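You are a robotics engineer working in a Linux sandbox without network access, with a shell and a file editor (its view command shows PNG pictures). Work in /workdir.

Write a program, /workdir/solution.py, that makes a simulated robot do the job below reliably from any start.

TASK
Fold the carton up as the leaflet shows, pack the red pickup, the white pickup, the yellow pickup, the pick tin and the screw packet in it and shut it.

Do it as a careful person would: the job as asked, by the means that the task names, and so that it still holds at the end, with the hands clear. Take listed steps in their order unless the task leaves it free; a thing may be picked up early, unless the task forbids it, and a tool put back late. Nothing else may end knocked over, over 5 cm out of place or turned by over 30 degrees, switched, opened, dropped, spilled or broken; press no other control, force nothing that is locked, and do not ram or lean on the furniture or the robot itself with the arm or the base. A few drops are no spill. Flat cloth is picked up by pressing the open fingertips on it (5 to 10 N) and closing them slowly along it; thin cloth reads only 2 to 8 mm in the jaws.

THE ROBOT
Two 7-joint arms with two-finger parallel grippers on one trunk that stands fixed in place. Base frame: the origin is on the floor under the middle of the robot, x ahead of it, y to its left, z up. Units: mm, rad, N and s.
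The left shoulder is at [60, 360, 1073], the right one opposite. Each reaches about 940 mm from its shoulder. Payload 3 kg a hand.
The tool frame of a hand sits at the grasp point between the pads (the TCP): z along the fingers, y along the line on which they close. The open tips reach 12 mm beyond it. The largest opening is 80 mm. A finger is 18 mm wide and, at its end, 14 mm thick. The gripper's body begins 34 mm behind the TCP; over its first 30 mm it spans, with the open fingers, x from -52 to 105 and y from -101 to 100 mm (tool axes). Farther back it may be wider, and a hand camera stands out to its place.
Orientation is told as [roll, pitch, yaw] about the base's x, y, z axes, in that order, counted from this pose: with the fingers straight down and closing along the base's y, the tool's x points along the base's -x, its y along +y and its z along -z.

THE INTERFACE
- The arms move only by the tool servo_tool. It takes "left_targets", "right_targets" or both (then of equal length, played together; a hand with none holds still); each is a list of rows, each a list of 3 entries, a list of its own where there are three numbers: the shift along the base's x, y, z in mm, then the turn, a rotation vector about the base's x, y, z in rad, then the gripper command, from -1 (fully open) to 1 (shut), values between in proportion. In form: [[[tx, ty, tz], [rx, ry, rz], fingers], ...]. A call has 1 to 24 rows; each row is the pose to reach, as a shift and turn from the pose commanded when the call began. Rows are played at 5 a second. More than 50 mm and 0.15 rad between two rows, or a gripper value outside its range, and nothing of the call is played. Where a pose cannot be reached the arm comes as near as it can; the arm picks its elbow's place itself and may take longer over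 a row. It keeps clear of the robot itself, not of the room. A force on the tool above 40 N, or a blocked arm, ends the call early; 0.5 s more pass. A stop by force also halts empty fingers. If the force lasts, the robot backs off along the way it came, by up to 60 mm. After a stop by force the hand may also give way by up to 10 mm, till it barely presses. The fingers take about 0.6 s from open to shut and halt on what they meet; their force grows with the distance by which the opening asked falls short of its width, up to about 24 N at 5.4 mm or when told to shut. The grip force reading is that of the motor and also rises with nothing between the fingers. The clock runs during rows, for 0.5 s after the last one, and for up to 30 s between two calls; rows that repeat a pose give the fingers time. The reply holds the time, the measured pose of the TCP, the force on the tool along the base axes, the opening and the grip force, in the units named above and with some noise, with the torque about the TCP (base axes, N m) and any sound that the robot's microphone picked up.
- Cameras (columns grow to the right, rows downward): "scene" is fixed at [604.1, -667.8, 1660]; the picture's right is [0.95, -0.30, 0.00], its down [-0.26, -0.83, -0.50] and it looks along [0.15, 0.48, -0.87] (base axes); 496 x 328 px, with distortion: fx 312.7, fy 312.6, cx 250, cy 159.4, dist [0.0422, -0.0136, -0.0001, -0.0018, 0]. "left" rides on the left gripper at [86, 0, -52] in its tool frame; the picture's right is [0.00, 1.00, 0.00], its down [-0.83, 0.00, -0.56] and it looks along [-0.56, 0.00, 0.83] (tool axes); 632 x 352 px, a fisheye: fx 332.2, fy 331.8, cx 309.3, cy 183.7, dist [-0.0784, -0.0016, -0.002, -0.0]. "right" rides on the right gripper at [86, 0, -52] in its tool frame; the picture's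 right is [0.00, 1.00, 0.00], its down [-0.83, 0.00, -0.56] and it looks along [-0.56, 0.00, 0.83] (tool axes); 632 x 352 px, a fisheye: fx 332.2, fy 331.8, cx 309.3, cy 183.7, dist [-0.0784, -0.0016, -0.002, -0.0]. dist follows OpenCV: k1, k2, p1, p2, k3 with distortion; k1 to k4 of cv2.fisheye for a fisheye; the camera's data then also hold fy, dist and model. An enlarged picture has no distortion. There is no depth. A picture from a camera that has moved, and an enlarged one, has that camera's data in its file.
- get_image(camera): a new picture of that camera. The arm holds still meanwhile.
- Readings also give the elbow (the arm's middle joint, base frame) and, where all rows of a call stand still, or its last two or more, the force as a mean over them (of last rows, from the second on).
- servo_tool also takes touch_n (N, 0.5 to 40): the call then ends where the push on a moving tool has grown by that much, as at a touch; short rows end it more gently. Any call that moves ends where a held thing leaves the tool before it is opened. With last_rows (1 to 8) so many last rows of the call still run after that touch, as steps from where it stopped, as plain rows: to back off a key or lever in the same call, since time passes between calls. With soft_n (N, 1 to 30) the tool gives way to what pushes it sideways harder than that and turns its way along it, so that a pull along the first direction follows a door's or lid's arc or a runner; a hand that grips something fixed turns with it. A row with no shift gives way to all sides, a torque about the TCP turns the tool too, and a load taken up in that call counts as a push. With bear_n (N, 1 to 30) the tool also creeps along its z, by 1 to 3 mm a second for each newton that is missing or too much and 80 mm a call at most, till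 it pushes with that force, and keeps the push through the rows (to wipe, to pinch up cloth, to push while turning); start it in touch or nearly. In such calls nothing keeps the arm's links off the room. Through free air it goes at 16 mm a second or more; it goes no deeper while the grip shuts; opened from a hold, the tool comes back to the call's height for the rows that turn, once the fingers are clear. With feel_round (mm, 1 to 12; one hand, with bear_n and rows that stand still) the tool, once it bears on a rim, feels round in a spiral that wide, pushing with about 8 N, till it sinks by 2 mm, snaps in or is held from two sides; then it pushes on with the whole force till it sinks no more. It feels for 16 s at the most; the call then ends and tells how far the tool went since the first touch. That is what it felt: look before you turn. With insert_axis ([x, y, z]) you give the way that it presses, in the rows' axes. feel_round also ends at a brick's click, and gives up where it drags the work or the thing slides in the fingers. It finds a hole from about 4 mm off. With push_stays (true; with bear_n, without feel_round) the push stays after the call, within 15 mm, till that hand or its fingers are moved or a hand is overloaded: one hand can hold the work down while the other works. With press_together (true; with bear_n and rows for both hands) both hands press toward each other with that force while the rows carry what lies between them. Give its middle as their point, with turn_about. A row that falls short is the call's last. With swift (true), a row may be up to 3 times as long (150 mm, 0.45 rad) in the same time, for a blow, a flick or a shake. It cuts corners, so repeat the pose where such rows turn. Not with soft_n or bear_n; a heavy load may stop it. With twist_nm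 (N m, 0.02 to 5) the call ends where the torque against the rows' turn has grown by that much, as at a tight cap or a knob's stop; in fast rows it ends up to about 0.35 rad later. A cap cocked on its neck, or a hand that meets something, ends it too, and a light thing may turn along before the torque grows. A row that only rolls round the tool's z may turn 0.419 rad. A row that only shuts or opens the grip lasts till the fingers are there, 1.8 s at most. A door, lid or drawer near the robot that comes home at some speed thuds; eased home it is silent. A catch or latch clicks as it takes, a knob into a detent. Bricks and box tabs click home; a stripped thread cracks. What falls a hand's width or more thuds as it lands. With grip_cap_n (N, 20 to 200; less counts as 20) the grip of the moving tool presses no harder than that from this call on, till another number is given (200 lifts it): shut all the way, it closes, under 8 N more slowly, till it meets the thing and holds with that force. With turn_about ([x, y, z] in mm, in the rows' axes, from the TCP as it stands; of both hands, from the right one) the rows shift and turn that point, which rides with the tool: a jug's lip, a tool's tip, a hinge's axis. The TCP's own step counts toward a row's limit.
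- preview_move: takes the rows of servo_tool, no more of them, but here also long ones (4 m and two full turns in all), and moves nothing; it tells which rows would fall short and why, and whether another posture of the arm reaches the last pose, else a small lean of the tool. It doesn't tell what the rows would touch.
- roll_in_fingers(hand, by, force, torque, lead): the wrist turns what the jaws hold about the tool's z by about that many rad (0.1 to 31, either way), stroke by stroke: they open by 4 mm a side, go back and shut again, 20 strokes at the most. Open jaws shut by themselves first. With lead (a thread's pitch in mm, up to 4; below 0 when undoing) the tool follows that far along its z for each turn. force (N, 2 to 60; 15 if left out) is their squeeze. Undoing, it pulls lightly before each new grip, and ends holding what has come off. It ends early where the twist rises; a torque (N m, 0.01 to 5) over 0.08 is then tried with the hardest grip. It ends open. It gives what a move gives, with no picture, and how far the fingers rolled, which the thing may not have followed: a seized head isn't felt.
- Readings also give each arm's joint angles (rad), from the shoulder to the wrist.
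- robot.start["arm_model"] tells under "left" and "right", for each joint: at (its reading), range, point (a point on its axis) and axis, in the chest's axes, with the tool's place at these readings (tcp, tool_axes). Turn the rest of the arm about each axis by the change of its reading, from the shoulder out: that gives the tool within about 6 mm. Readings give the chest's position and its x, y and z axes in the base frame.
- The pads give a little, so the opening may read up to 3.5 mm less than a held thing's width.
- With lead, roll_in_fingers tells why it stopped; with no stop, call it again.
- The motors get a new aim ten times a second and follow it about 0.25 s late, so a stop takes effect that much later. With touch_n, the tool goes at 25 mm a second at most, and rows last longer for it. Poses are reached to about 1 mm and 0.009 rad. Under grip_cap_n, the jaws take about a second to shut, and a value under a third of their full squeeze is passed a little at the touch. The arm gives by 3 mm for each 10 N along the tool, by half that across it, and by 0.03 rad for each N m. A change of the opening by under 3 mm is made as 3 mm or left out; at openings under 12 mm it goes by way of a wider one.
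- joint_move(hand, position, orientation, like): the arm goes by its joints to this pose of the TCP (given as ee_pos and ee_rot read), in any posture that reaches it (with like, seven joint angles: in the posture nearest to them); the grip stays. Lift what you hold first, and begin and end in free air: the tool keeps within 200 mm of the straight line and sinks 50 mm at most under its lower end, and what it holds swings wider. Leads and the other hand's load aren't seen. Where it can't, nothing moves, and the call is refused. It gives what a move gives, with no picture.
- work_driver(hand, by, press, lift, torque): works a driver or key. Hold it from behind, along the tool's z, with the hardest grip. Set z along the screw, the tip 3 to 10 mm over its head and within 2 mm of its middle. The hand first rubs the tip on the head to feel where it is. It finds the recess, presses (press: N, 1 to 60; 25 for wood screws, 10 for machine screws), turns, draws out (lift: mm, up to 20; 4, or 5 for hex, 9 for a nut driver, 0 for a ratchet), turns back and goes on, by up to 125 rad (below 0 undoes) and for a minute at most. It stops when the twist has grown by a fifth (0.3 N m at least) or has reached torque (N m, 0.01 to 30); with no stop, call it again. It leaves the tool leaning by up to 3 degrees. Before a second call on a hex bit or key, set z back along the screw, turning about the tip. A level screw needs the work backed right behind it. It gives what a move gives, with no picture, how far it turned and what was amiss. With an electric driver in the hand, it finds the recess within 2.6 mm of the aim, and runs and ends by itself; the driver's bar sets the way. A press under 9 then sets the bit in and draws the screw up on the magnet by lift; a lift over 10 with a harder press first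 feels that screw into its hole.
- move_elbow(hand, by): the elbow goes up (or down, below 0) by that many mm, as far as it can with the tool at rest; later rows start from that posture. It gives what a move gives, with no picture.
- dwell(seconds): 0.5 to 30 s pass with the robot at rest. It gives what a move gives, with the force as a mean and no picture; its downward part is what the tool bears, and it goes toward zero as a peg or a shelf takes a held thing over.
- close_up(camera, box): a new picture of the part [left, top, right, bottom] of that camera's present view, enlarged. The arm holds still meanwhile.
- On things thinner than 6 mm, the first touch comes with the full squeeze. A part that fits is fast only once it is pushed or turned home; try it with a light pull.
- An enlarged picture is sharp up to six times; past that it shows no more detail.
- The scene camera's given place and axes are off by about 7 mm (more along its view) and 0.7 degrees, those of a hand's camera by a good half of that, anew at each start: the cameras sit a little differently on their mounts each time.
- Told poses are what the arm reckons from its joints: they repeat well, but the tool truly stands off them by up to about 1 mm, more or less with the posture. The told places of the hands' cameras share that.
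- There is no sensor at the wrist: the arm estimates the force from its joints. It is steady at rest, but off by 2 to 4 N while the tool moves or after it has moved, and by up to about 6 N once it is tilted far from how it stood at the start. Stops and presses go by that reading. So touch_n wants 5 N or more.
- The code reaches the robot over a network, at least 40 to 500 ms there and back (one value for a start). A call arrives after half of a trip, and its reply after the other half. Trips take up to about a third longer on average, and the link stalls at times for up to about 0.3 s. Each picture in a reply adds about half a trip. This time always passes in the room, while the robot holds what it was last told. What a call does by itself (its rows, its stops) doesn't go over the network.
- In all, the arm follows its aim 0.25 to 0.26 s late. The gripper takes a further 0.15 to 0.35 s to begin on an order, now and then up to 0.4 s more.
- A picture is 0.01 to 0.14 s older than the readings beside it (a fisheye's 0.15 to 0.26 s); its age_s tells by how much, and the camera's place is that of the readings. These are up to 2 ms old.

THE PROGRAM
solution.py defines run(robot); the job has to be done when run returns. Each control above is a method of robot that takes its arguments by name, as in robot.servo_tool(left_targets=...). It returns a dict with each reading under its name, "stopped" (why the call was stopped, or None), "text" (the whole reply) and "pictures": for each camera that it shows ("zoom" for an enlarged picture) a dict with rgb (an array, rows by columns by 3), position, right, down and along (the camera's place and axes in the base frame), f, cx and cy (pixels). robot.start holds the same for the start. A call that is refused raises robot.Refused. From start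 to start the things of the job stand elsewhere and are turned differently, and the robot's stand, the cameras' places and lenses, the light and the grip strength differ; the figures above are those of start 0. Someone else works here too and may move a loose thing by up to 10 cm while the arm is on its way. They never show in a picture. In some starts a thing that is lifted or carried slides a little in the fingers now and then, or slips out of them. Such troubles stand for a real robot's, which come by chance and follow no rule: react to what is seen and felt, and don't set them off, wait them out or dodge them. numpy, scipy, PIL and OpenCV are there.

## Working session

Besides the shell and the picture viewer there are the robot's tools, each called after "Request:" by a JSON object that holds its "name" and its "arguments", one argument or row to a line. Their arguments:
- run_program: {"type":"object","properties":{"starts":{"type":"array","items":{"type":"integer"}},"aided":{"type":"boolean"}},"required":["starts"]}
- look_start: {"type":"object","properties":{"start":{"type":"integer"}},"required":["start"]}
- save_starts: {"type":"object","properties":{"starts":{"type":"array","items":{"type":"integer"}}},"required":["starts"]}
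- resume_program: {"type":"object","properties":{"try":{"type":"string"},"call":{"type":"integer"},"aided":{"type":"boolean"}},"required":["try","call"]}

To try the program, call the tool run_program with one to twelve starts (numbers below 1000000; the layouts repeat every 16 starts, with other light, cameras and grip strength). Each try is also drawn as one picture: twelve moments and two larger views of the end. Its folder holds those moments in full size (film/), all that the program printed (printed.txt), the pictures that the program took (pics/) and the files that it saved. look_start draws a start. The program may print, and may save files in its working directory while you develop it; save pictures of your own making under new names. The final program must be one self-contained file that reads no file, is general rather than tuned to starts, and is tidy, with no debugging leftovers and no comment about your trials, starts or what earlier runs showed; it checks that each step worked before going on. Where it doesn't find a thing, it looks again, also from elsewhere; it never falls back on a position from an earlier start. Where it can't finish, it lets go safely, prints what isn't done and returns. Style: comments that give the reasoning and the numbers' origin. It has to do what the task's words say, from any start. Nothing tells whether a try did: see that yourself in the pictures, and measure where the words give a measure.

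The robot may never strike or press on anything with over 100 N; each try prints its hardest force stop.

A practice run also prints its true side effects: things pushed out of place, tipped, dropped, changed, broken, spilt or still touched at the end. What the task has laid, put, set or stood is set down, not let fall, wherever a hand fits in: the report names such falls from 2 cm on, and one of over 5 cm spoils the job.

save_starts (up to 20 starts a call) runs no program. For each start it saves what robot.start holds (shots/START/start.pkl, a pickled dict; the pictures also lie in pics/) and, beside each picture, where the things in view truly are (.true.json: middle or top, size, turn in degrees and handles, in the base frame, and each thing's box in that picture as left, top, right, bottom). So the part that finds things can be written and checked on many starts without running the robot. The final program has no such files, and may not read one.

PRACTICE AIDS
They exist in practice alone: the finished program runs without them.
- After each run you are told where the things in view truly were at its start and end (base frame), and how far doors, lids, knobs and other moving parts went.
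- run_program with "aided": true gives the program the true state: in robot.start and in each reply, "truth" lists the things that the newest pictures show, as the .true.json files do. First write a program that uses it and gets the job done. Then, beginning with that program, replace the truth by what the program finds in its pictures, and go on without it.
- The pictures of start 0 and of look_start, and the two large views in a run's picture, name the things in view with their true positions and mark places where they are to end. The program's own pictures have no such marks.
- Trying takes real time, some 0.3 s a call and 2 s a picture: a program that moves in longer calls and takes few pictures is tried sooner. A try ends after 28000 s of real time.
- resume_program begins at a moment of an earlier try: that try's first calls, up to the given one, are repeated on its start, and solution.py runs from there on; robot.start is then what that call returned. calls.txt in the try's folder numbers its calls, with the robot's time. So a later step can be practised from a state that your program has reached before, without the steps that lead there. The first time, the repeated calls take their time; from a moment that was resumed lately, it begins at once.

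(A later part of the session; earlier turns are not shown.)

```bash
cd /workdir; cat src/i_shut.py src/j_job.py src/x_try.py src/z_dev.py
```

```text
class Closer(Packer):
    """The last steps of the leaflet: the lid comes over, its wings go inside the sides and its flap inside the front.

    `gape` is how far the lid still stands off level.
    """

    FORK = 76           # the right hand's opening; it never changes in touch with the lid, which would walk the box

    def against_lid(self, back, lid, s, x, yaw, lean):
        """The right hand with the tip of one finger on the lid's outer face."""
        axes, inside = self.axes(yaw, 0, lean), self.carton.axes @ along(back + lid + 90)
        corners = np.array([axes @ vec(i, self.FORK / 2 + j, TIP) for i in (-HALF_FINGER, HALF_FINGER)
                            for j in (0, FINGER)])
        touching = corners.mean(0) + inside * ((corners @ inside).max() - corners.mean(0) @ inside)
        return self.on_lid(back, lid, s, x, -CARD / 2) - touching, axes, self.FORK

    def astride(self, gape, gap=1.5):
        """The right hand with one finger on the lid, and one as a stop behind the back wall, `gap` from it.

        The first keeps to one spot of the lid, since it would drag the box along sooner than slide.
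        """
        spot = self.on_lid(90, 90 - gape, 70, 0, -CARD / 2)
        span = self.in_tray(spot)[1] + HALF + CARD / 2 + gap
        axes = self.axes(0, 0, -math.degrees(math.acos(span / self.FORK)))
        return spot - axes @ vec(0, self.FORK / 2, TIP), axes, self.FORK

    def against_flap(self, gape, flap, r, push):
        """The left hand with its fingertips on the flap's outer face, r from its crease."""
        axes, way = self.axes(-90, 0, 20), 180 - gape + flap
        tip = self.on_lid(88, 92 - gape, LID) + self.carton.axes @ (r * along(way) - CARD / 2 * along(way + 90) - EY * push)
        return tip - axes @ vec(-HALF_FINGER, 0, TIP), axes, OPEN

    def gape(self):
        return 180 - self.carton['back'] - self.carton['lid']

    def bring_lid_over(self):
        """The left hand bears on the front wall's outer edge meanwhile, so that the box neither slides nor tips."""
        axes = self.axes(-90, 0, 28)
        tcp = self.carton.place(0, HALF, WALL + CARD) - axes[:, 2] * TIP
        self.hands.travel(LEFT, tcp + UP * 12, axes, OPEN, self.height(110))
        if not self.hands.go(LEFT, to(tcp - UP * 12, mm=1.5), touch_n=6):
            raise Trouble('the front wall was not felt')
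        self.hands.go(LEFT, to(self.hands.tcp[LEFT] - UP * 5, mm=2))
        self.report('steady', LEFT, K)
        # Both fingers raise the lid near its end. Then the hand turns about one of them, which slides down the lid
        # till the other is behind the back wall.
        back, lid = self.carton['back'] - 4, self.carton['lid']
        tcp, axes, _ = self.against_lid(back, lid, 142, -45, 90, -48)
        self.hands.travel(RIGHT, tcp - axes[:, 2] * 50, axes, self.FORK, self.height(260))
        self.hands.go(RIGHT, to(tcp, mm=15), *[to(*self.against_lid(*k, 142, -45, 90, -48), mm=12)
                                               for k in np.linspace((back, lid), (88, 22), 7)])
        self.report('raised', RIGHT, K)
        self.hands.go(RIGHT, *[to(*self.against_lid(88, 22 + 4 * t, 142, -45 * (1 - t), 90 * (1 - t), -48), mm=12)
                               for t in np.linspace(0, 1, 7)],
                      *[to(*self.against_lid(89, 26 + 14 * t, 142 - 72 * t, 0, 0, -48 - 3 * t), mm=8)
                        for t in np.linspace(0, 1, 5)], to(*self.astride(47), mm=2.5, deg=2.3))
        self.report('47', RIGHT, K)
        self.lift_off(LEFT, 8)
        self.hands.go(LEFT, to(self.carton.place(0, 150, 90), self.axes(-90, 0, 20)))

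    def tuck_flap(self):
        """With the lid low, the left hand bends the flap past square, and follows it down behind the front wall."""
        self.hands.go(RIGHT, *[to(*self.astride(gape), mm=3, deg=2.3) for gape in (40, 34, 28, 22)])
        self.report('22', RIGHT, K)
        self.hands.travel(LEFT, *self.against_flap(22, 56, 32, -20), self.height(90))
        self.hands.go(LEFT, *[to(*self.against_flap(22, flap, 32, push), mm=3)
                              for flap, push in ((56, 0), (72, 2), (88, 4), (103, 6))])
        self.report('bent', LEFT, K)
        stages = (17, 101, 33), (13, 98, 24), (10, 92, 17)
        self.hands.together({RIGHT: [to(*self.astride(gape - 1.5), mm=2, deg=1.7) for gape, *_ in stages],
                             LEFT: [to(*self.against_flap(*k, 6), mm=2) for k in stages]})
        self.report('in', RIGHT, K)
        tcp = self.hands.tcp[LEFT]
        self.hands.go(LEFT, to(tcp + self.carton.axes @ vec(0, 25, 4), mm=3), to(tcp + self.carton.axes @ vec(0, 75, 24)))
        self.report('left off', RIGHT, K)

    def close_lid(self, _):
        gape = self.gape()
        if gape > 50:
            self.bring_lid_over()
        else:       # it has stuck part way
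            tcp, axes, _ = self.astride(gape + 6, 3)
            self.hands.travel(RIGHT, tcp - axes[:, 2] * 40, axes, self.FORK, self.height(200))
            self.hands.go(RIGHT, to(tcp, mm=5))
        if gape > 11:       # under that, the flap's end is below the wall's top
            self.tuck_flap()
        self.hands.go(RIGHT, *[to(*self.astride(*k), mm=2, deg=1.7) for k in ((4, 1.5), (0, 2), (-2.5, 3))], to(wait=1))
        self.report('home', RIGHT, K)
        tcp = self.hands.tcp[RIGHT]
        self.hands.go(RIGHT, to(tcp + self.carton.axes @ vec(0, -5, 10), mm=2),
                      to(tcp + self.carton.axes @ vec(0, -15, 70), mm=10))
        self.report('off', RIGHT, K)

    def is_shut(self):
        """Seen from the side, a lid that stands off shows against the mat. It may have sprung back to any angle."""
        self.park(LEFT)
        view = self.view_from(RIGHT, self.carton.place(-70, -20, 260), self.axes(0), over=260)
        self.carton, share = max((self.interpret([view], self.carton.changed({'back': back}), {'lid': (-4, 96)}, ['back'])
                                  for back in (88, 76, 62, 48, 36)), key=lambda result: result[1])
        self.peek(view, share)
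        if share < 0.5:
            raise Trouble('the carton does not look as it should')
        return self.gape() < 3.5

    def shut(self):
        self.achieve('shutting the lid', self.is_shut, self.close_lid)
        self.park(RIGHT)
K = ('back', 'lid', 'flap', ('wing', NEAR), ('wing', FAR))


class Job(Closer):
    def take_step(self, step):
        """Each step begins by looking at how things stand, so one that has failed can be taken again."""
        try:
            step()
        except Trouble:
            self.let_go()
            step()


class Try(Job):
    def peek(self, v, share):
        t = true_carton(self.spy); c = self.carton
        pickle.dump(dict(pic=v.picture, mount=v.mount, mat=self.mat[RIGHT], prior=dict(self.carton), true=t and dict(t)), open(f'peek_{self.spy.n}.pkl', 'wb'))
        self.report(f'peek{self.spy.n} q{share:.2f} back {c["back"]:.0f} lid {c["lid"]:.0f} /', RIGHT, K)

    def pack2(self):
        self.dropped = set(); self.pack()

    def lower_into_tray(self, thing, axes):
        if not hasattr(self, 'dropped') or thing.name in self.dropped: return super().lower_into_tray(thing, axes)
        self.dropped.add(thing.name); H = self.hands; T = self.spy.truth
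        up = H.tcp[LEFT] + UP * 26; high = self.height(93)
        H.go(LEFT, to(up, mm=8))
        def at(name, d, yaw=0):
            t = T[name]; a = wrap(t['yaw'], 180) % 180
            return [to(vec(*(vec(*t['centre']) + turn(UP * a) @ vec(*d, 0))[:2], up[2]), pointing(a - 180 + yaw))]
        def tray(x, y, yaw, z): return [to(vec(*up[:2], high)), to(vec(*self.carton.place(x, y, 0)[:2], high), self.axes(yaw)), to(self.carton.place(x, y, z))]
        legs = {'screw packet': lambda: at('yellow pickup', (10, 12)), 'yellow pickup': lambda: at('white pickup', (0, 24)),
                'pick tin': lambda: tray(56, 48, -50, 93), 'white pickup': lambda: tray(0, 108, 0, 75), 'red pickup': lambda: tray(-20, 62, -90, 93)}[thing.name]()
        H.go(LEFT, *legs, to(opening=70, wait=0.8)); print('  DROP', thing.name)
        raise Trouble('test drop')

    def shut2(self):
        self.skip = 1; self.shut()

    def tuck_flap(self):
        if getattr(self, 'skip', 0): self.skip = 0; self.hands.go(RIGHT, *[to(*self.astride(g), mm=3, deg=2.3) for g in (40, 34, 28, 22, 16, 10)]); return
        super().tuck_flap()


# ================================================================ dev harness
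import pickle, glob, copy, time
import sys,os; sys.path.insert(0,'/workdir'); import coll
QS=0; CL=12; TRACE={}
TN={'front':'front wall','top':'wall top','inner':'inner wall','back':'back wall','lid':'lid','flap':'lid flap'}
for _s,_n in((NEAR,'right'),(FAR,'left')): TN.update({('side',_s):_n+' side',('front ear',_s):_n+' front ear',('back ear',_s):_n+' back ear',('wing',_s):_n+' lid wing'})
def short(k): return k[:2].upper() if isinstance(k,str) else ''.join(w[0] for w in k[0].split()).upper()+'nf'[k[1]>0]
def qs(r): return ' '.join(h[0].upper()+'['+' '.join('%.2f'%v for v in r[h+'_joint angles'])+']' for h in(LEFT,RIGHT))
def trace(fn,step,keys): TRACE[fn]=step,[k for n in keys.split() for k in TN if short(k)==n]
class Spy:
    def __init__(s,robot): s._r=robot; s.start=robot.start; s.Refused=robot.Refused; s.n=0; s.cl=99; s.w=[]; s.truth={}; s.fresh=set(); s.eat(robot.start)
    def eat(s,r):
        T=[t for t in r.get('truth') or [] if 'centre' in t]
        if T: s.fresh={t['name'] for t in T}
        for t in T: s.truth[t['name']]=t
        if r.get('stopped') and 'asked' not in r['stopped']: print('   STOP',r['stopped'][:110])
        for l in r.get('text','').split('\n'):
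            if 'out of reach' in l or 'heard' in l or 'leant' in l: print('   NOTE',l[:170].replace('out of reach, approached as far as the arm can','short'),*([qs(r)] if 'reach' in l else []))
        if s.n and 'left_joint angles' in r:
            cl=coll.clear(np.array(r['left_joint angles']),r['left_grip_width'],np.array(r['right_joint angles']),r['right_grip_width'])
            if cl[0]<CL and abs(cl[0]-s.cl)>3: print('   near',s.n,*cl)
            s.cl=cl[0]
            w=[h for h in(LEFT,RIGHT) if abs(r[h+'_joint angles'][2])>1.1 or abs(r[h+'_joint angles'][4])>2.3]
            if w!=s.w: s.w=w; print('   wound',s.n,w,qs(r))
        return r
    def __getattr__(s,k):
        f=getattr(s._r,k)
        def g(**kw): s.n+=1; return s.eat(f(**kw))
        return g
def true_carton(spy):
    T=spy.truth
    if 'carton' not in T: return None
    c=T['carton']; d=Carton.flat(*c['centre'][:2],740,wrap(c['yaw']-180))
    for k,n in TN.items():
        if 'carton '+n in T: d[k]=T['carton '+n].get('now',0)
    if 'carton lid' in T:
        q=d.axes.T@(vec(*T['carton lid']['centre'])-d.place(0,0,0)); e=lambda t:vec(0,-cos(t),sin(t))
        d['back']=min(np.arange(-10,100),key=lambda a:np.linalg.norm(vec(0,-86.5,1.5)+49.5*e(a)+81*e(a+d['lid'])-q))
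    return d
def dev(Base):
    class Dev(Base):
        show=()
        def __init__(s,robot): s.spy=Spy(robot); s.data=[]; s.saved={}; s.seen=[]; super().__init__(s.spy); s.hook()
        def hook(s):
            H=s.hands; tg=H.together
            def together(paths,**o):
                import traceback
                w=[f.name for f in traceback.extract_stack()]; k=next((k for k in TRACE if k in w and 'travel' not in w),None)
                if not k or o: return tg(paths,**o)
                step,keys=TRACE[k]; n=len(next(iter(paths.values())))
                for i in range(0,n,step):
                    tg({h:l[i:i+step] for h,l in paths.items()}); s.report(f'{k[:5]}{min(i+step,n)}',list(paths)[-1],keys)
            H.together=together
        def report(s,tag,hand=LEFT,keys=('front','top','inner',('side',NEAR),('side',FAR),('front ear',NEAR),('front ear',FAR))):
            t=true_carton(s.spy); f=lambda v:' '.join('%.0f'%x for x in v)
            print('  ',tag,f'e[{f(s.hands.lag(hand))}] F[{f(s.hands.force(hand))}] w{s.hands.width(hand):.0f}',*([f'{short(k)}{t[k]:.0f}' for k in keys]+['d',f([t[k]-s.carton[k] for k in('x','y','yaw')])] if t else []))
        def note(s,thing,middle,margin):
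            if margin: return
            t=s.spy.truth.get(thing.name); p,yaw=s.seen_at[thing]
            pickle.dump(dict(pic=s.seen[-1].picture,mount=dict(s.mount[LEFT]),mat=s.mat[LEFT],truth=s.spy.truth,thing=thing.name),open('it%d.pkl'%s.spy.n,'wb'))
            print(f'  thing{s.spy.n} {thing.name} {p[0]:.0f} {p[1]:.0f} {yaw:.0f} r{reach_of(p):.0f} q{LAST:.2f} in {middle[0]:.0f} {middle[1]:.0f}',*(['err %.1f %.1f %.0f z%.0f tilt%.0f'%(p[0]-t['centre'][0],p[1]-t['centre'][1],0 if thing.round else wrap(yaw-t['yaw'],180),t['centre'][2],t['tilt'])] if t else []))
        def let_go(s):
            print('   RETRY',sys.exc_info()[1]); super().let_go()
        def view(s,hand):
            v=super().view(hand); s.seen.append(v); return v
        def observe(s,hand,point,angles,scans=(),loose=(),**o):
            prior=Carton(s.carton); s.seen=[]
            try: v=super().observe(hand,point,angles,scans,loose,**o)
            finally:
                t=true_carton(s.spy); s.data.append(dict(hand=hand,pics=[x.picture for x in s.seen],mount=dict(s.mount[hand]),mat=s.mat[hand],prior=dict(prior),scans=dict(scans),loose=list(loose),got=dict(s.carton),true=t and dict(t),stage=s.stage))
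                pickle.dump(s.data[-1],open('obs%04d.pkl'%s.spy.n,'wb')); s.data.clear()
            c=s.carton; q=fit_carton([v],c,{'x':.01},reaches=(3,))[1]
            print(f'  see{s.spy.n} {hand[0]} q{q:.2f} {c["x"]:.0f} {c["y"]:.0f} {c["yaw"]:.1f}',*(['err',*['%.1f'%(c[k]-t[k]) for k in('x','y','yaw')]] if t else []),*[f'{short(k)}{c[k]:.0f}'+(f'/{t[k]:.0f}' if t else '') for k in [*scans,*loose]],*([qs(s.hands.reading)] if QS else []))
            return v
        def state(s):
            d={k:v for k,v in s.__dict__.items() if k not in('robot','hands','spy','data','saved','seen','seen_at')}
            d={k:(('C',dict(v)) if isinstance(v,Carton) else v) for k,v in d.items()}
            return copy.deepcopy((d,s.hands.tcp,s.hands.axes,s.hands.opening,s.hands.clicks,s.spy.truth,s.spy.n))
        def key(s): r=s.hands.reading; return (r['clock'],*r['left_ee_pos'],*r['right_ee_pos'])
        def restore(s):
            k0=np.array(s.key()); ds=lambda k:np.linalg.norm((k-k0)*[.3,1,1,1,1,1,1])
            for f in sorted(glob.glob('/workdir/runs/*/ckpt.pkl'),reverse=True):
                D=pickle.load(open(f,'rb')); k=min(D,key=ds)
                if ds(k)<1.2:
                    d,s.hands.tcp,s.hands.axes,s.hands.opening,s.hands.clicks,tr,s.spy.n=D[k]; s.spy.truth={**tr,**s.spy.truth}
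                    s.__dict__.update({k:(Carton(v[1]) if isinstance(v,tuple) and v[0]=='C' else v) for k,v in d.items()}); s.pressing=s.pressing if isinstance(s.pressing,dict) else {h:(0,163,CARD) for h in s.pressing}; print('restored',f[14:-9],s.stage); return s.stage
            D=pickle.load(open(f'/workdir/runs/{FROM[0]}/ckpt.pkl','rb')); d,*_,tr,n=[v for v in D.values() if v[0]['stage']==FROM[1]][0]
            s.spy.truth={**tr,**s.spy.truth}; s.spy.n=FROM[2]
            s.__dict__.update({k:(Carton(v[1]) if isinstance(v,tuple) and v[0]=='C' else v) for k,v in d.items()}); s.pressing={}; s.carton.update(FROM[3]); print('loosely restored'); return s.stage
        def stages(s,names):
            names=names.split()
            if s.hands.reading['clock']>0: r=s.restore(); names=names[names.index(r):] if r in names[:-1] else names
            for n in names:
                s.stage=n; s.saved[s.key()]=s.state(); pickle.dump(s.saved,open('ckpt.pkl','wb')); print(f'== {n} call {s.spy.n} t{s.hands.reading["clock"]:.0f}')
                if n=='end': break
                try: s.take_step(getattr(s,n))
                except Trouble as t: print('TROUBLE',t); break
                if n=='survey': print('   z %.2f'%s.carton['z'],'front %.0f %.1f'%(s.front['x'],s.front['yaw']),'room %.0f'%s.room,[round(float(v),1) for v in s.mount[RIGHT].values()])
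                if n=='calibrate_left': print('  ',[round(float(v),1) for v in s.mount[LEFT].values()])
    return Dev
```

```bash
cd /workdir; cat src/f_tray.py
```

```text
CHAIN = 'front', 'top', 'inner'
SPRUNG = {'front': 50, 'top': 54, 'inner': 58}      # as these spring back when the tabs have missed
LATCHED = {'front': 89.5, 'top': 88, 'inner': 92,
           **{(name, s): 90 for name in ('side', 'front ear') for s in (NEAR, FAR)}}


class TrayFolder(Bench):
    """Steps 2 to 6 of the leaflet.

    A crease that is held for some seconds springs back to about 0.66 of its angle less 12 degrees,
    so each panel is bent well past where it is to stand.
    """

    LOOKS = {RIGHT: ((0, -100, 150), (90, 0, -15)), LEFT: ((0, 150, 150), (-90, 0, 5))}

    # Ways to hold the blank down: hand, point, tool angles, opening. Two fingers far apart keep it from turning.
    ON_INNER_WALL = LEFT, (0, 163, CARD), (-90, 0, 13), OPEN
    ON_LID = RIGHT, (0, -158, CARD), (90, 0, -12), OPEN
    ON_BASE = RIGHT, (25, -50, CARD), (90, -10, -9), 0      # leaning, its body fits inside one side and over the other

    def lies_astray(self):
        """Too far in for a finger to get under the front's corner, too far out to be held, or out of its range?"""
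        x, y, yaw = self.on_table()
        y_least, y_most = self.folding_range()
        return not (53 < x - 170 * sin(yaw) < 70 and abs(yaw) < 6 and y_least - 12 < y < y_most + 10)

    def put_back(self):
        """Take the half-folded blank by its far side and slide it back to its place."""
        pinch, goal = (HALF + 2, 0, 36), self.laid_at(OVERHANG_AT, np.mean(self.folding_range()))
        self.park(LEFT)
        self.hands.travel(RIGHT, self.carton.place(*pinch) + UP * 35, self.axes(90), 34, self.height(110))
        self.hands.go(RIGHT, to(self.carton.place(*pinch), mm=12), to(opening=0, wait=0.8),
                      to(goal.place(*pinch), goal.axes @ pointing(90), mm=10, deg=3), to(opening=24, wait=0.6),
                      to(goal.place(*pinch) + UP * 60))
        self.carton = goal

    def look_held(self, hold, scans):
        """Have the blank held down in this way, and look at it with the hand that is free to work."""
        holder, point, angles, opening = hold
        hand = LEFT if holder == RIGHT else RIGHT

        def look():
            sides = [('side', s) for s in (NEAR, FAR) if self.carton['side', s] > 10]
            self.observe(hand, *self.LOOKS[hand], scans, [side for side in sides if side not in scans])

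        if self.pressing.get(holder) != point:
            for busy in list(self.pressing):
                self.lift_off(busy, 100)
            for _ in range(3):      # while nothing holds it, it may be moved
                self.hands.travel(hand, self.carton.place(*self.LOOKS[hand][0]), self.axes(*self.LOOKS[hand][1]),
                                  OPEN, self.height(110))
                self.hands.travel(holder, self.carton.place(*point) + UP * 130, self.axes(*angles), opening,
                                  self.height(110))
                look()
                if self.carton['side', FAR] < 60 or not self.lies_astray():
                    break
                self.put_back()
            # With its elbow out, the right wrist leaves room for the left hand beside it.
            self.hands.set_elbow(RIGHT, 0.7 if hold == self.ON_BASE else 0.1)
            self.press(holder, point, self.axes(*angles), opening, 25)
        look()

    def stands(self, hold, crease, least):
        self.look_held(hold, {crease: (-14, 104)})
        return self.carton[crease] >= least

    # -- step 2: the sides

    def at_side(self, s, y, axes, angle, overlap, push):
        """The TCP that has the fingers against a side's edge at this angle, reaching `overlap` past that edge."""
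        out = s * self.carton.axes[:, 0]
        lean = math.degrees(math.asin(axes[:, 2] @ out))
        tip = (self.carton.place(s * HALF, y, CARD / 2) + 49 * swing(out, UP, angle)
               + CARD / 2 * swing(out, UP, angle - 90) - overlap * swing(out, UP, max(angle, 90 + lean))
               + push * swing(out, UP, max(180, angle + 90)))
        return tip - leading(axes, -out - UP / 2), axes

    def start_far_side(self, attempt):
        """No finger gets under card that lies flat, but pushed against its edge, friction takes it up."""
        axes, push = self.axes(180, 0, -15), (9, 7, 10, 9)[attempt]
        start, _ = self.at_side(FAR, 62, axes, 0, 0, -6)
        self.hands.travel(RIGHT, start + UP * 25, axes, 0, self.height(80))
        rise = [to(*self.at_side(FAR, 62, axes, a, max(0, a - 25) * 0.12, push * min(1, 1.3 - a / 90)), mm=2.5)
                for a in np.linspace(0, 62, 10)[1:]]
        clear = rise[-1][0] + self.carton.axes[:, 0] * 30 + UP * 5
        self.hands.go(RIGHT, to(start + UP * 6, mm=15), to(start - UP * 0.9, mm=1.5),
                      to(*self.at_side(FAR, 62, axes, 0, 0.7, push), mm=2, wait=0.4), *rise,
                      to(clear, mm=6), to(clear + UP * 50))

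    def fold_side(self, s):
        """Bend a side as far as its ears allow (140 degrees), which leaves it standing at about 80."""
        def pose(angle, push):
            if s == FAR:
                return self.at_side(s, 45, self.axes(90, 0, -18), angle, 9, push)
            # The near side hangs over the table's edge, and a finger that leans out wedges under it.
            flat = np.interp(angle, (10, 45), (1, 0))
            return self.at_side(s, 0, self.axes(-90, -16 * flat, 10), angle, 9 + 4 * flat, push + 3 * flat)

        hand, now = RIGHT if s == FAR else LEFT, self.carton['side', s]
        self.hands.travel(hand, *pose(now, -13), 0, self.height(100))
        back = [to(*pose(a, 0), mm=10) for a in np.linspace(156, 76, 6)]
        self.hands.go(hand, *[to(*pose(a, 2), mm=4, deg=3) for a in np.linspace(now, 156, 16)], to(wait=3), *back,
                      to(back[-1][0] + UP * 50 + self.carton.axes[:, 0] * s * 5))
        self.carton['side', s] = 80

    def fold_sides(self):
        def started():
            self.press(LEFT, (-35, 70, CARD), self.axes(-90, -8, 18), 0, 24)
            self.observe(RIGHT, (110, 0, 130), (180, 0, -15), {('side', FAR): (0, 60)})
            return self.carton['side', FAR] > 10

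        self.achieve('lifting the far side', started, self.start_far_side, tries=4)
        for s, hold in ((FAR, self.ON_INNER_WALL), (NEAR, self.ON_LID)):
            self.achieve('folding a side up', lambda: self.stands(hold, ('side', s), 78), lambda _: self.fold_side(s))

    # -- step 3: the ears

    def fold_ear(self, hand, axes, ear, height):
        """Sweep an ear round its upright crease with the side of the shut fingers."""
        s, end = ear[1], 1 if ear[0] == 'front ear' else -1
        crease = self.carton.place(s * 91, FRONT_EAR if end > 0 else BACK_EAR, 0)
        straight, inward = end * self.carton.axes[:, 1], -s * self.carton.axes[:, 0]
        corners = np.array([axes @ vec(x, y, z) for x in (-HALF_FINGER, HALF_FINGER)
                            for y in (-FINGER, FINGER) for z in (-5, TIP)])

        def tcp(angle, gap=0):
            way = swing(straight, inward, angle + 90)
            share = np.exp(corners @ way / 1.5)         # the corner that touches, changing over smoothly
            touching = share @ corners / share.sum()
            touching += way * ((corners @ way).max() - touching @ way)
            # Past square the finger slides up and toward the crease, or the ear's corner jams on the base.
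            point = (crease + swing(straight, inward, angle) * np.interp(angle, (40, 90, 140), (45, 33, 38))
                     - way * (gap + CARD / 2) - touching)
            tip = self.height(np.interp(angle, (40, 100, 108, 135), (height - 8, height + 4, height + 4, height - 12)))
            return vec(*point[:2], tip - leading(axes, -UP)[2])

        now = self.carton[ear] - 6
        self.hands.travel(hand, tcp(now, 14), axes, 0, self.height(100))
        most = 140 if end > 0 else 134      # a back ear is pinched square later; more here would bend the side out
        self.hands.go(hand, *[to(tcp(a), mm=7) for a in np.linspace(now, most, 19)], to(wait=3),
                      *[to(tcp(a), mm=10) for a in np.linspace(most, 56, 7)], to(tcp(56) + UP * 55))
        self.carton[ear] = 76

    def fold_ears(self):
        def sweep(hand, ear):
            if hand == RIGHT:
                self.fold_ear(hand, self.axes(90), ear, 25)
            elif ear[1] == NEAR:
                self.fold_ear(hand, self.axes(-90, 0, 10), ear, 25)
            else:       # here the hand is turned so that its body passes the right hand, and leans to reach
                lean = lean_to_reach(self.carton.place(128, 130, 0), least=17)
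                self.fold_ear(hand, pointing(self.carton['yaw'] + 135, *lean), ear, 29)

        for hand, hold, name, sides in ((LEFT, self.ON_LID, 'front ear', (FAR, NEAR)),
                                        (RIGHT, self.ON_INNER_WALL, 'back ear', (NEAR, FAR))):
            for ear in [(name, s) for s in sides]:
                self.achieve('folding an ear in', lambda: self.stands(hold, ear, 62), lambda _: sweep(hand, ear))

    def stand_sides(self):
        """A crease stays anywhere in a band of some 12 degrees; the ears' sweeps leave the sides at its low end."""
        self.look_held(self.ON_INNER_WALL, {('side', s): (56, 100) for s in (NEAR, FAR)})
        for s, y, axes in ((NEAR, -30, self.axes(90, 4, -6)), (FAR, 0, self.axes(90, 0, -18))):
            clear = self.at_side(s, y, axes, self.carton['side', s], 12, -10)
            self.hands.travel(RIGHT, *clear, 0, self.height(100))
            self.hands.go(RIGHT, to(*self.at_side(s, y, axes, 90, 12, 2), mm=3, wait=1), to(*clear, mm=5))
            self.carton['side', s] = 82

    # -- steps 4 to 6: the front wall, its top and the inner wall

    def start_front(self):
        """Hook the leaning fingers under the corner that hangs over the table's edge and raise the three panels."""
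        axes = self.axes(-90, -40, 0)
        x, _, yaw = self.on_table()
        tip_x = min(-69, (170 * sin(yaw) - x) / cos(yaw) - 6)       # 6 mm short of the table
        if tip_x < -78:
            raise Trouble('the front wall no longer hangs over the edge')
        rise = (tip_x + 82) / math.tan(math.radians(40))            # from the tip up to where the card's edge rests

        def tcp(angle, radius, x=tip_x, below=0):
            return (self.carton.place(x, HALF + radius * cos(angle), radius * sin(angle) - rise - below)
                    - axes @ vec(-HALF_FINGER, FINGER, TIP))

        self.hands.travel(LEFT, tcp(0, 84, -112, 9), axes, 0, self.height(100))
        self.hands.go(LEFT, to(tcp(0, 84, below=9), mm=8), to(tcp(0, 84), mm=3),
                      *[to(tcp(a, 84 - a / 12), mm=5) for a in np.linspace(0, 68, 9)[1:]], to(wait=2),
                      *[to(tcp(a, 84), mm=10) for a in (55, 40, 25, 14)], to(tcp(14, 84, -112), mm=10),
                      to(tcp(14, 84, -112) + UP * 70))
        self.carton.update(front=26, top=8, inner=3)

    def inner_finger(self, y, z, axes, opening=40, x=-35, corner=(0, FINGER / 2)):
        """The left hand with the tip of the finger that goes inside the tray at this point."""
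        return self.carton.place(x, y, z) - axes @ vec(corner[0], -opening / 2 - corner[1], TIP), axes, opening

    def lay_top_over(self):
        """One finger raises the wall and lays its top over; then the hand turns, so that the other is outside."""
        def under_end(*angles):
            a, b, c = np.cumsum(angles)
            return (vec(0, HALF + 9, 0.5) + WALL * swing(EY, UP, a) + 6 * swing(EY, UP, b) + 49 * swing(EY, UP, c)
                    + CARD / 2 * swing(EY, UP, c - 90) - 10 * swing(EY, UP, max(c, 90)))[1:]

        finger, axes = self.inner_finger, self.axes(-90, -11, 10)
        now = [self.carton[name] for name in CHAIN]
        stages = [now] + [k for k in ((35, 22, 8), (49, 30, 10), (60, 30, 10), (70, 30, 8), (80, 28, 8), (87, 28, 8))
                          if sum(k) > sum(now) + 5]
        y, z = under_end(*now)
        self.hands.travel(LEFT, *finger(y + 10, z, axes), self.height(130))
        self.hands.go(LEFT, *[to(*finger(*under_end(*k), axes), mm=5) for k in stages])
        self.report('curl')
        # Pressed close to its creases, the wall's top bears on the ears and so draws the sides upright.
        self.hands.go(LEFT, *[to(*finger(y, z, axes), mm=4) for y, z in ((67, 77), (66, 66), (66, 57), (66, 49))])
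        self.report(49)
        self.carton.update(SPRUNG, inner=5)
        pivot = dict(x=-42, corner=(HALF_FINGER, FINGER))
        self.hands.go(LEFT, to(*finger(60, 50, axes, **pivot), mm=4), to(*finger(43, 52, axes, **pivot), mm=4))
        self.lift_off(RIGHT, 20)
        self.hands.go(RIGHT, to(self.carton.place(20, -120, 150)))
        self.hands.go(LEFT, *[to(*finger(43, 52, self.axes(-90 * t, -8 - 3 * t, 10 * t * t), **pivot), mm=8, deg=6)
                              for t in np.linspace(1, 0, 10)])
        self.report('pivot')

    def catch_curl(self):
        """A roll that has sprung open is taken between the fingers again, from along the wall, and stood up."""
        def pose(angle, height):
            outside = vec(0, HALF, CARD / 2) + height * swing(EY, UP, angle) + 8 * swing(EY, UP, angle - 90)
            axes = self.axes(0, -5, min(90 - angle, 25))
            return self.carton.place(*(outside - EX * 33)) - axes @ vec(0, 22, TIP), axes, 44

        now = self.carton['front']
        self.hands.travel(LEFT, *pose(now - 4, 90), self.height(130))
        self.hands.go(LEFT, to(*pose(now - 4, 42), mm=6))
        self.report('caught')
        self.hands.go(LEFT, *[to(*pose(a, 42), mm=3, deg=3) for a in np.linspace(now, 96, 7)])
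        self.lift_off(RIGHT, 100)

    def tuck_inner(self):
        """Plough the inner wall down, pinch it to the front wall and press its tabs into their slots."""
        axes, clicks = self.axes(0, -5, 0), self.hands.clicks
        for y, z, opening, wait in ((49, 43, 40, 0), (49, 35, 40, 2), (51, 28, 33, 0), (55, 22, 28, 0)):
            self.hands.go(LEFT, to(*self.inner_finger(y, z, axes, opening, x=-33), mm=3, wait=wait))
            self.report(z)
        self.hands.go(LEFT, to(*self.inner_finger(55, 14, axes, 28, x=-33), mm=3))
        self.carton.update(LATCHED)
        tcp, _, _ = self.inner_finger(72, 11, axes, 9, x=-33)
        for _ in range(3):
            self.hands.go(LEFT, to(tcp, axes, 0, mm=3, wait=0.8))
            self.report('shut')
            for rock in (-7, 5, -7):        # rocking walks the tabs over the base; three layers of card are 9 mm
                if self.hands.width(LEFT) > 11:
                    self.hands.go(LEFT, to(axes=turn(self.carton.axes[:, 0] * rock) @ axes, deg=1.7),
                                  to(axes=axes, deg=1.7))
                    self.report(f'rock {rock}')
            # The palm has to press the wall's top while the pinch keeps the tabs over their slots. The pads would
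            # bear the whole push by friction, so the hand is swayed, which lets them slip down.
            for depth, lean in ((9, -5), (12, -13), (15, 3), (17, -5)):
                self.hands.go(LEFT, to(tcp - UP * depth, self.axes(0, lean, 0), mm=2, deg=2))
                self.report(f'press {depth}')
            # Once the tabs are in the slots' mouths the pinch is eased, and the whole push sends them home.
            self.hands.go(LEFT, to(tcp - UP * 10, opening=13, mm=4, wait=0.4), to(tcp - UP * 21, mm=2, wait=1))
            self.report('press more')
            if self.hands.clicks > clicks:
                break
        self.hands.go(LEFT, to(tcp, mm=4), to(opening=40, wait=0.4), to(tcp + UP * 70, mm=25))

    def fold_front(self):
        def rolled():
            return self.carton['top'] > 40

        def latched():
            if not rolled():
                self.look_held(self.ON_BASE, dict.fromkeys(CHAIN, (0, 100)))
                return False
            self.observe(LEFT, *self.LOOKS[LEFT], {'front': (30, 94)})
            return self.carton['front'] > 70

        def go_on(_):
            if rolled():
                self.carton.update(SPRUNG, front=self.carton['front'])
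                self.look_held(self.ON_LID, {'front': (30, 70)})
                self.catch_curl()
            elif self.carton['front'] > 12:
                self.lay_top_over()
            else:
                return self.start_front()
            self.tuck_inner()

        self.achieve('rolling the front wall over', latched, go_on, tries=6)
        self.carton.update(LATCHED)
        # The tabs click at half their depth. A fingertip, lower on the inside, sends the inner wall all the way down.
        self.press(LEFT, (0, 74, WALL + CARD), self.axes(-90, 0, -6), 0, 28)
        self.hands.go(LEFT, to(wait=2))
        self.report('seat')
        self.lift_off(LEFT)
```

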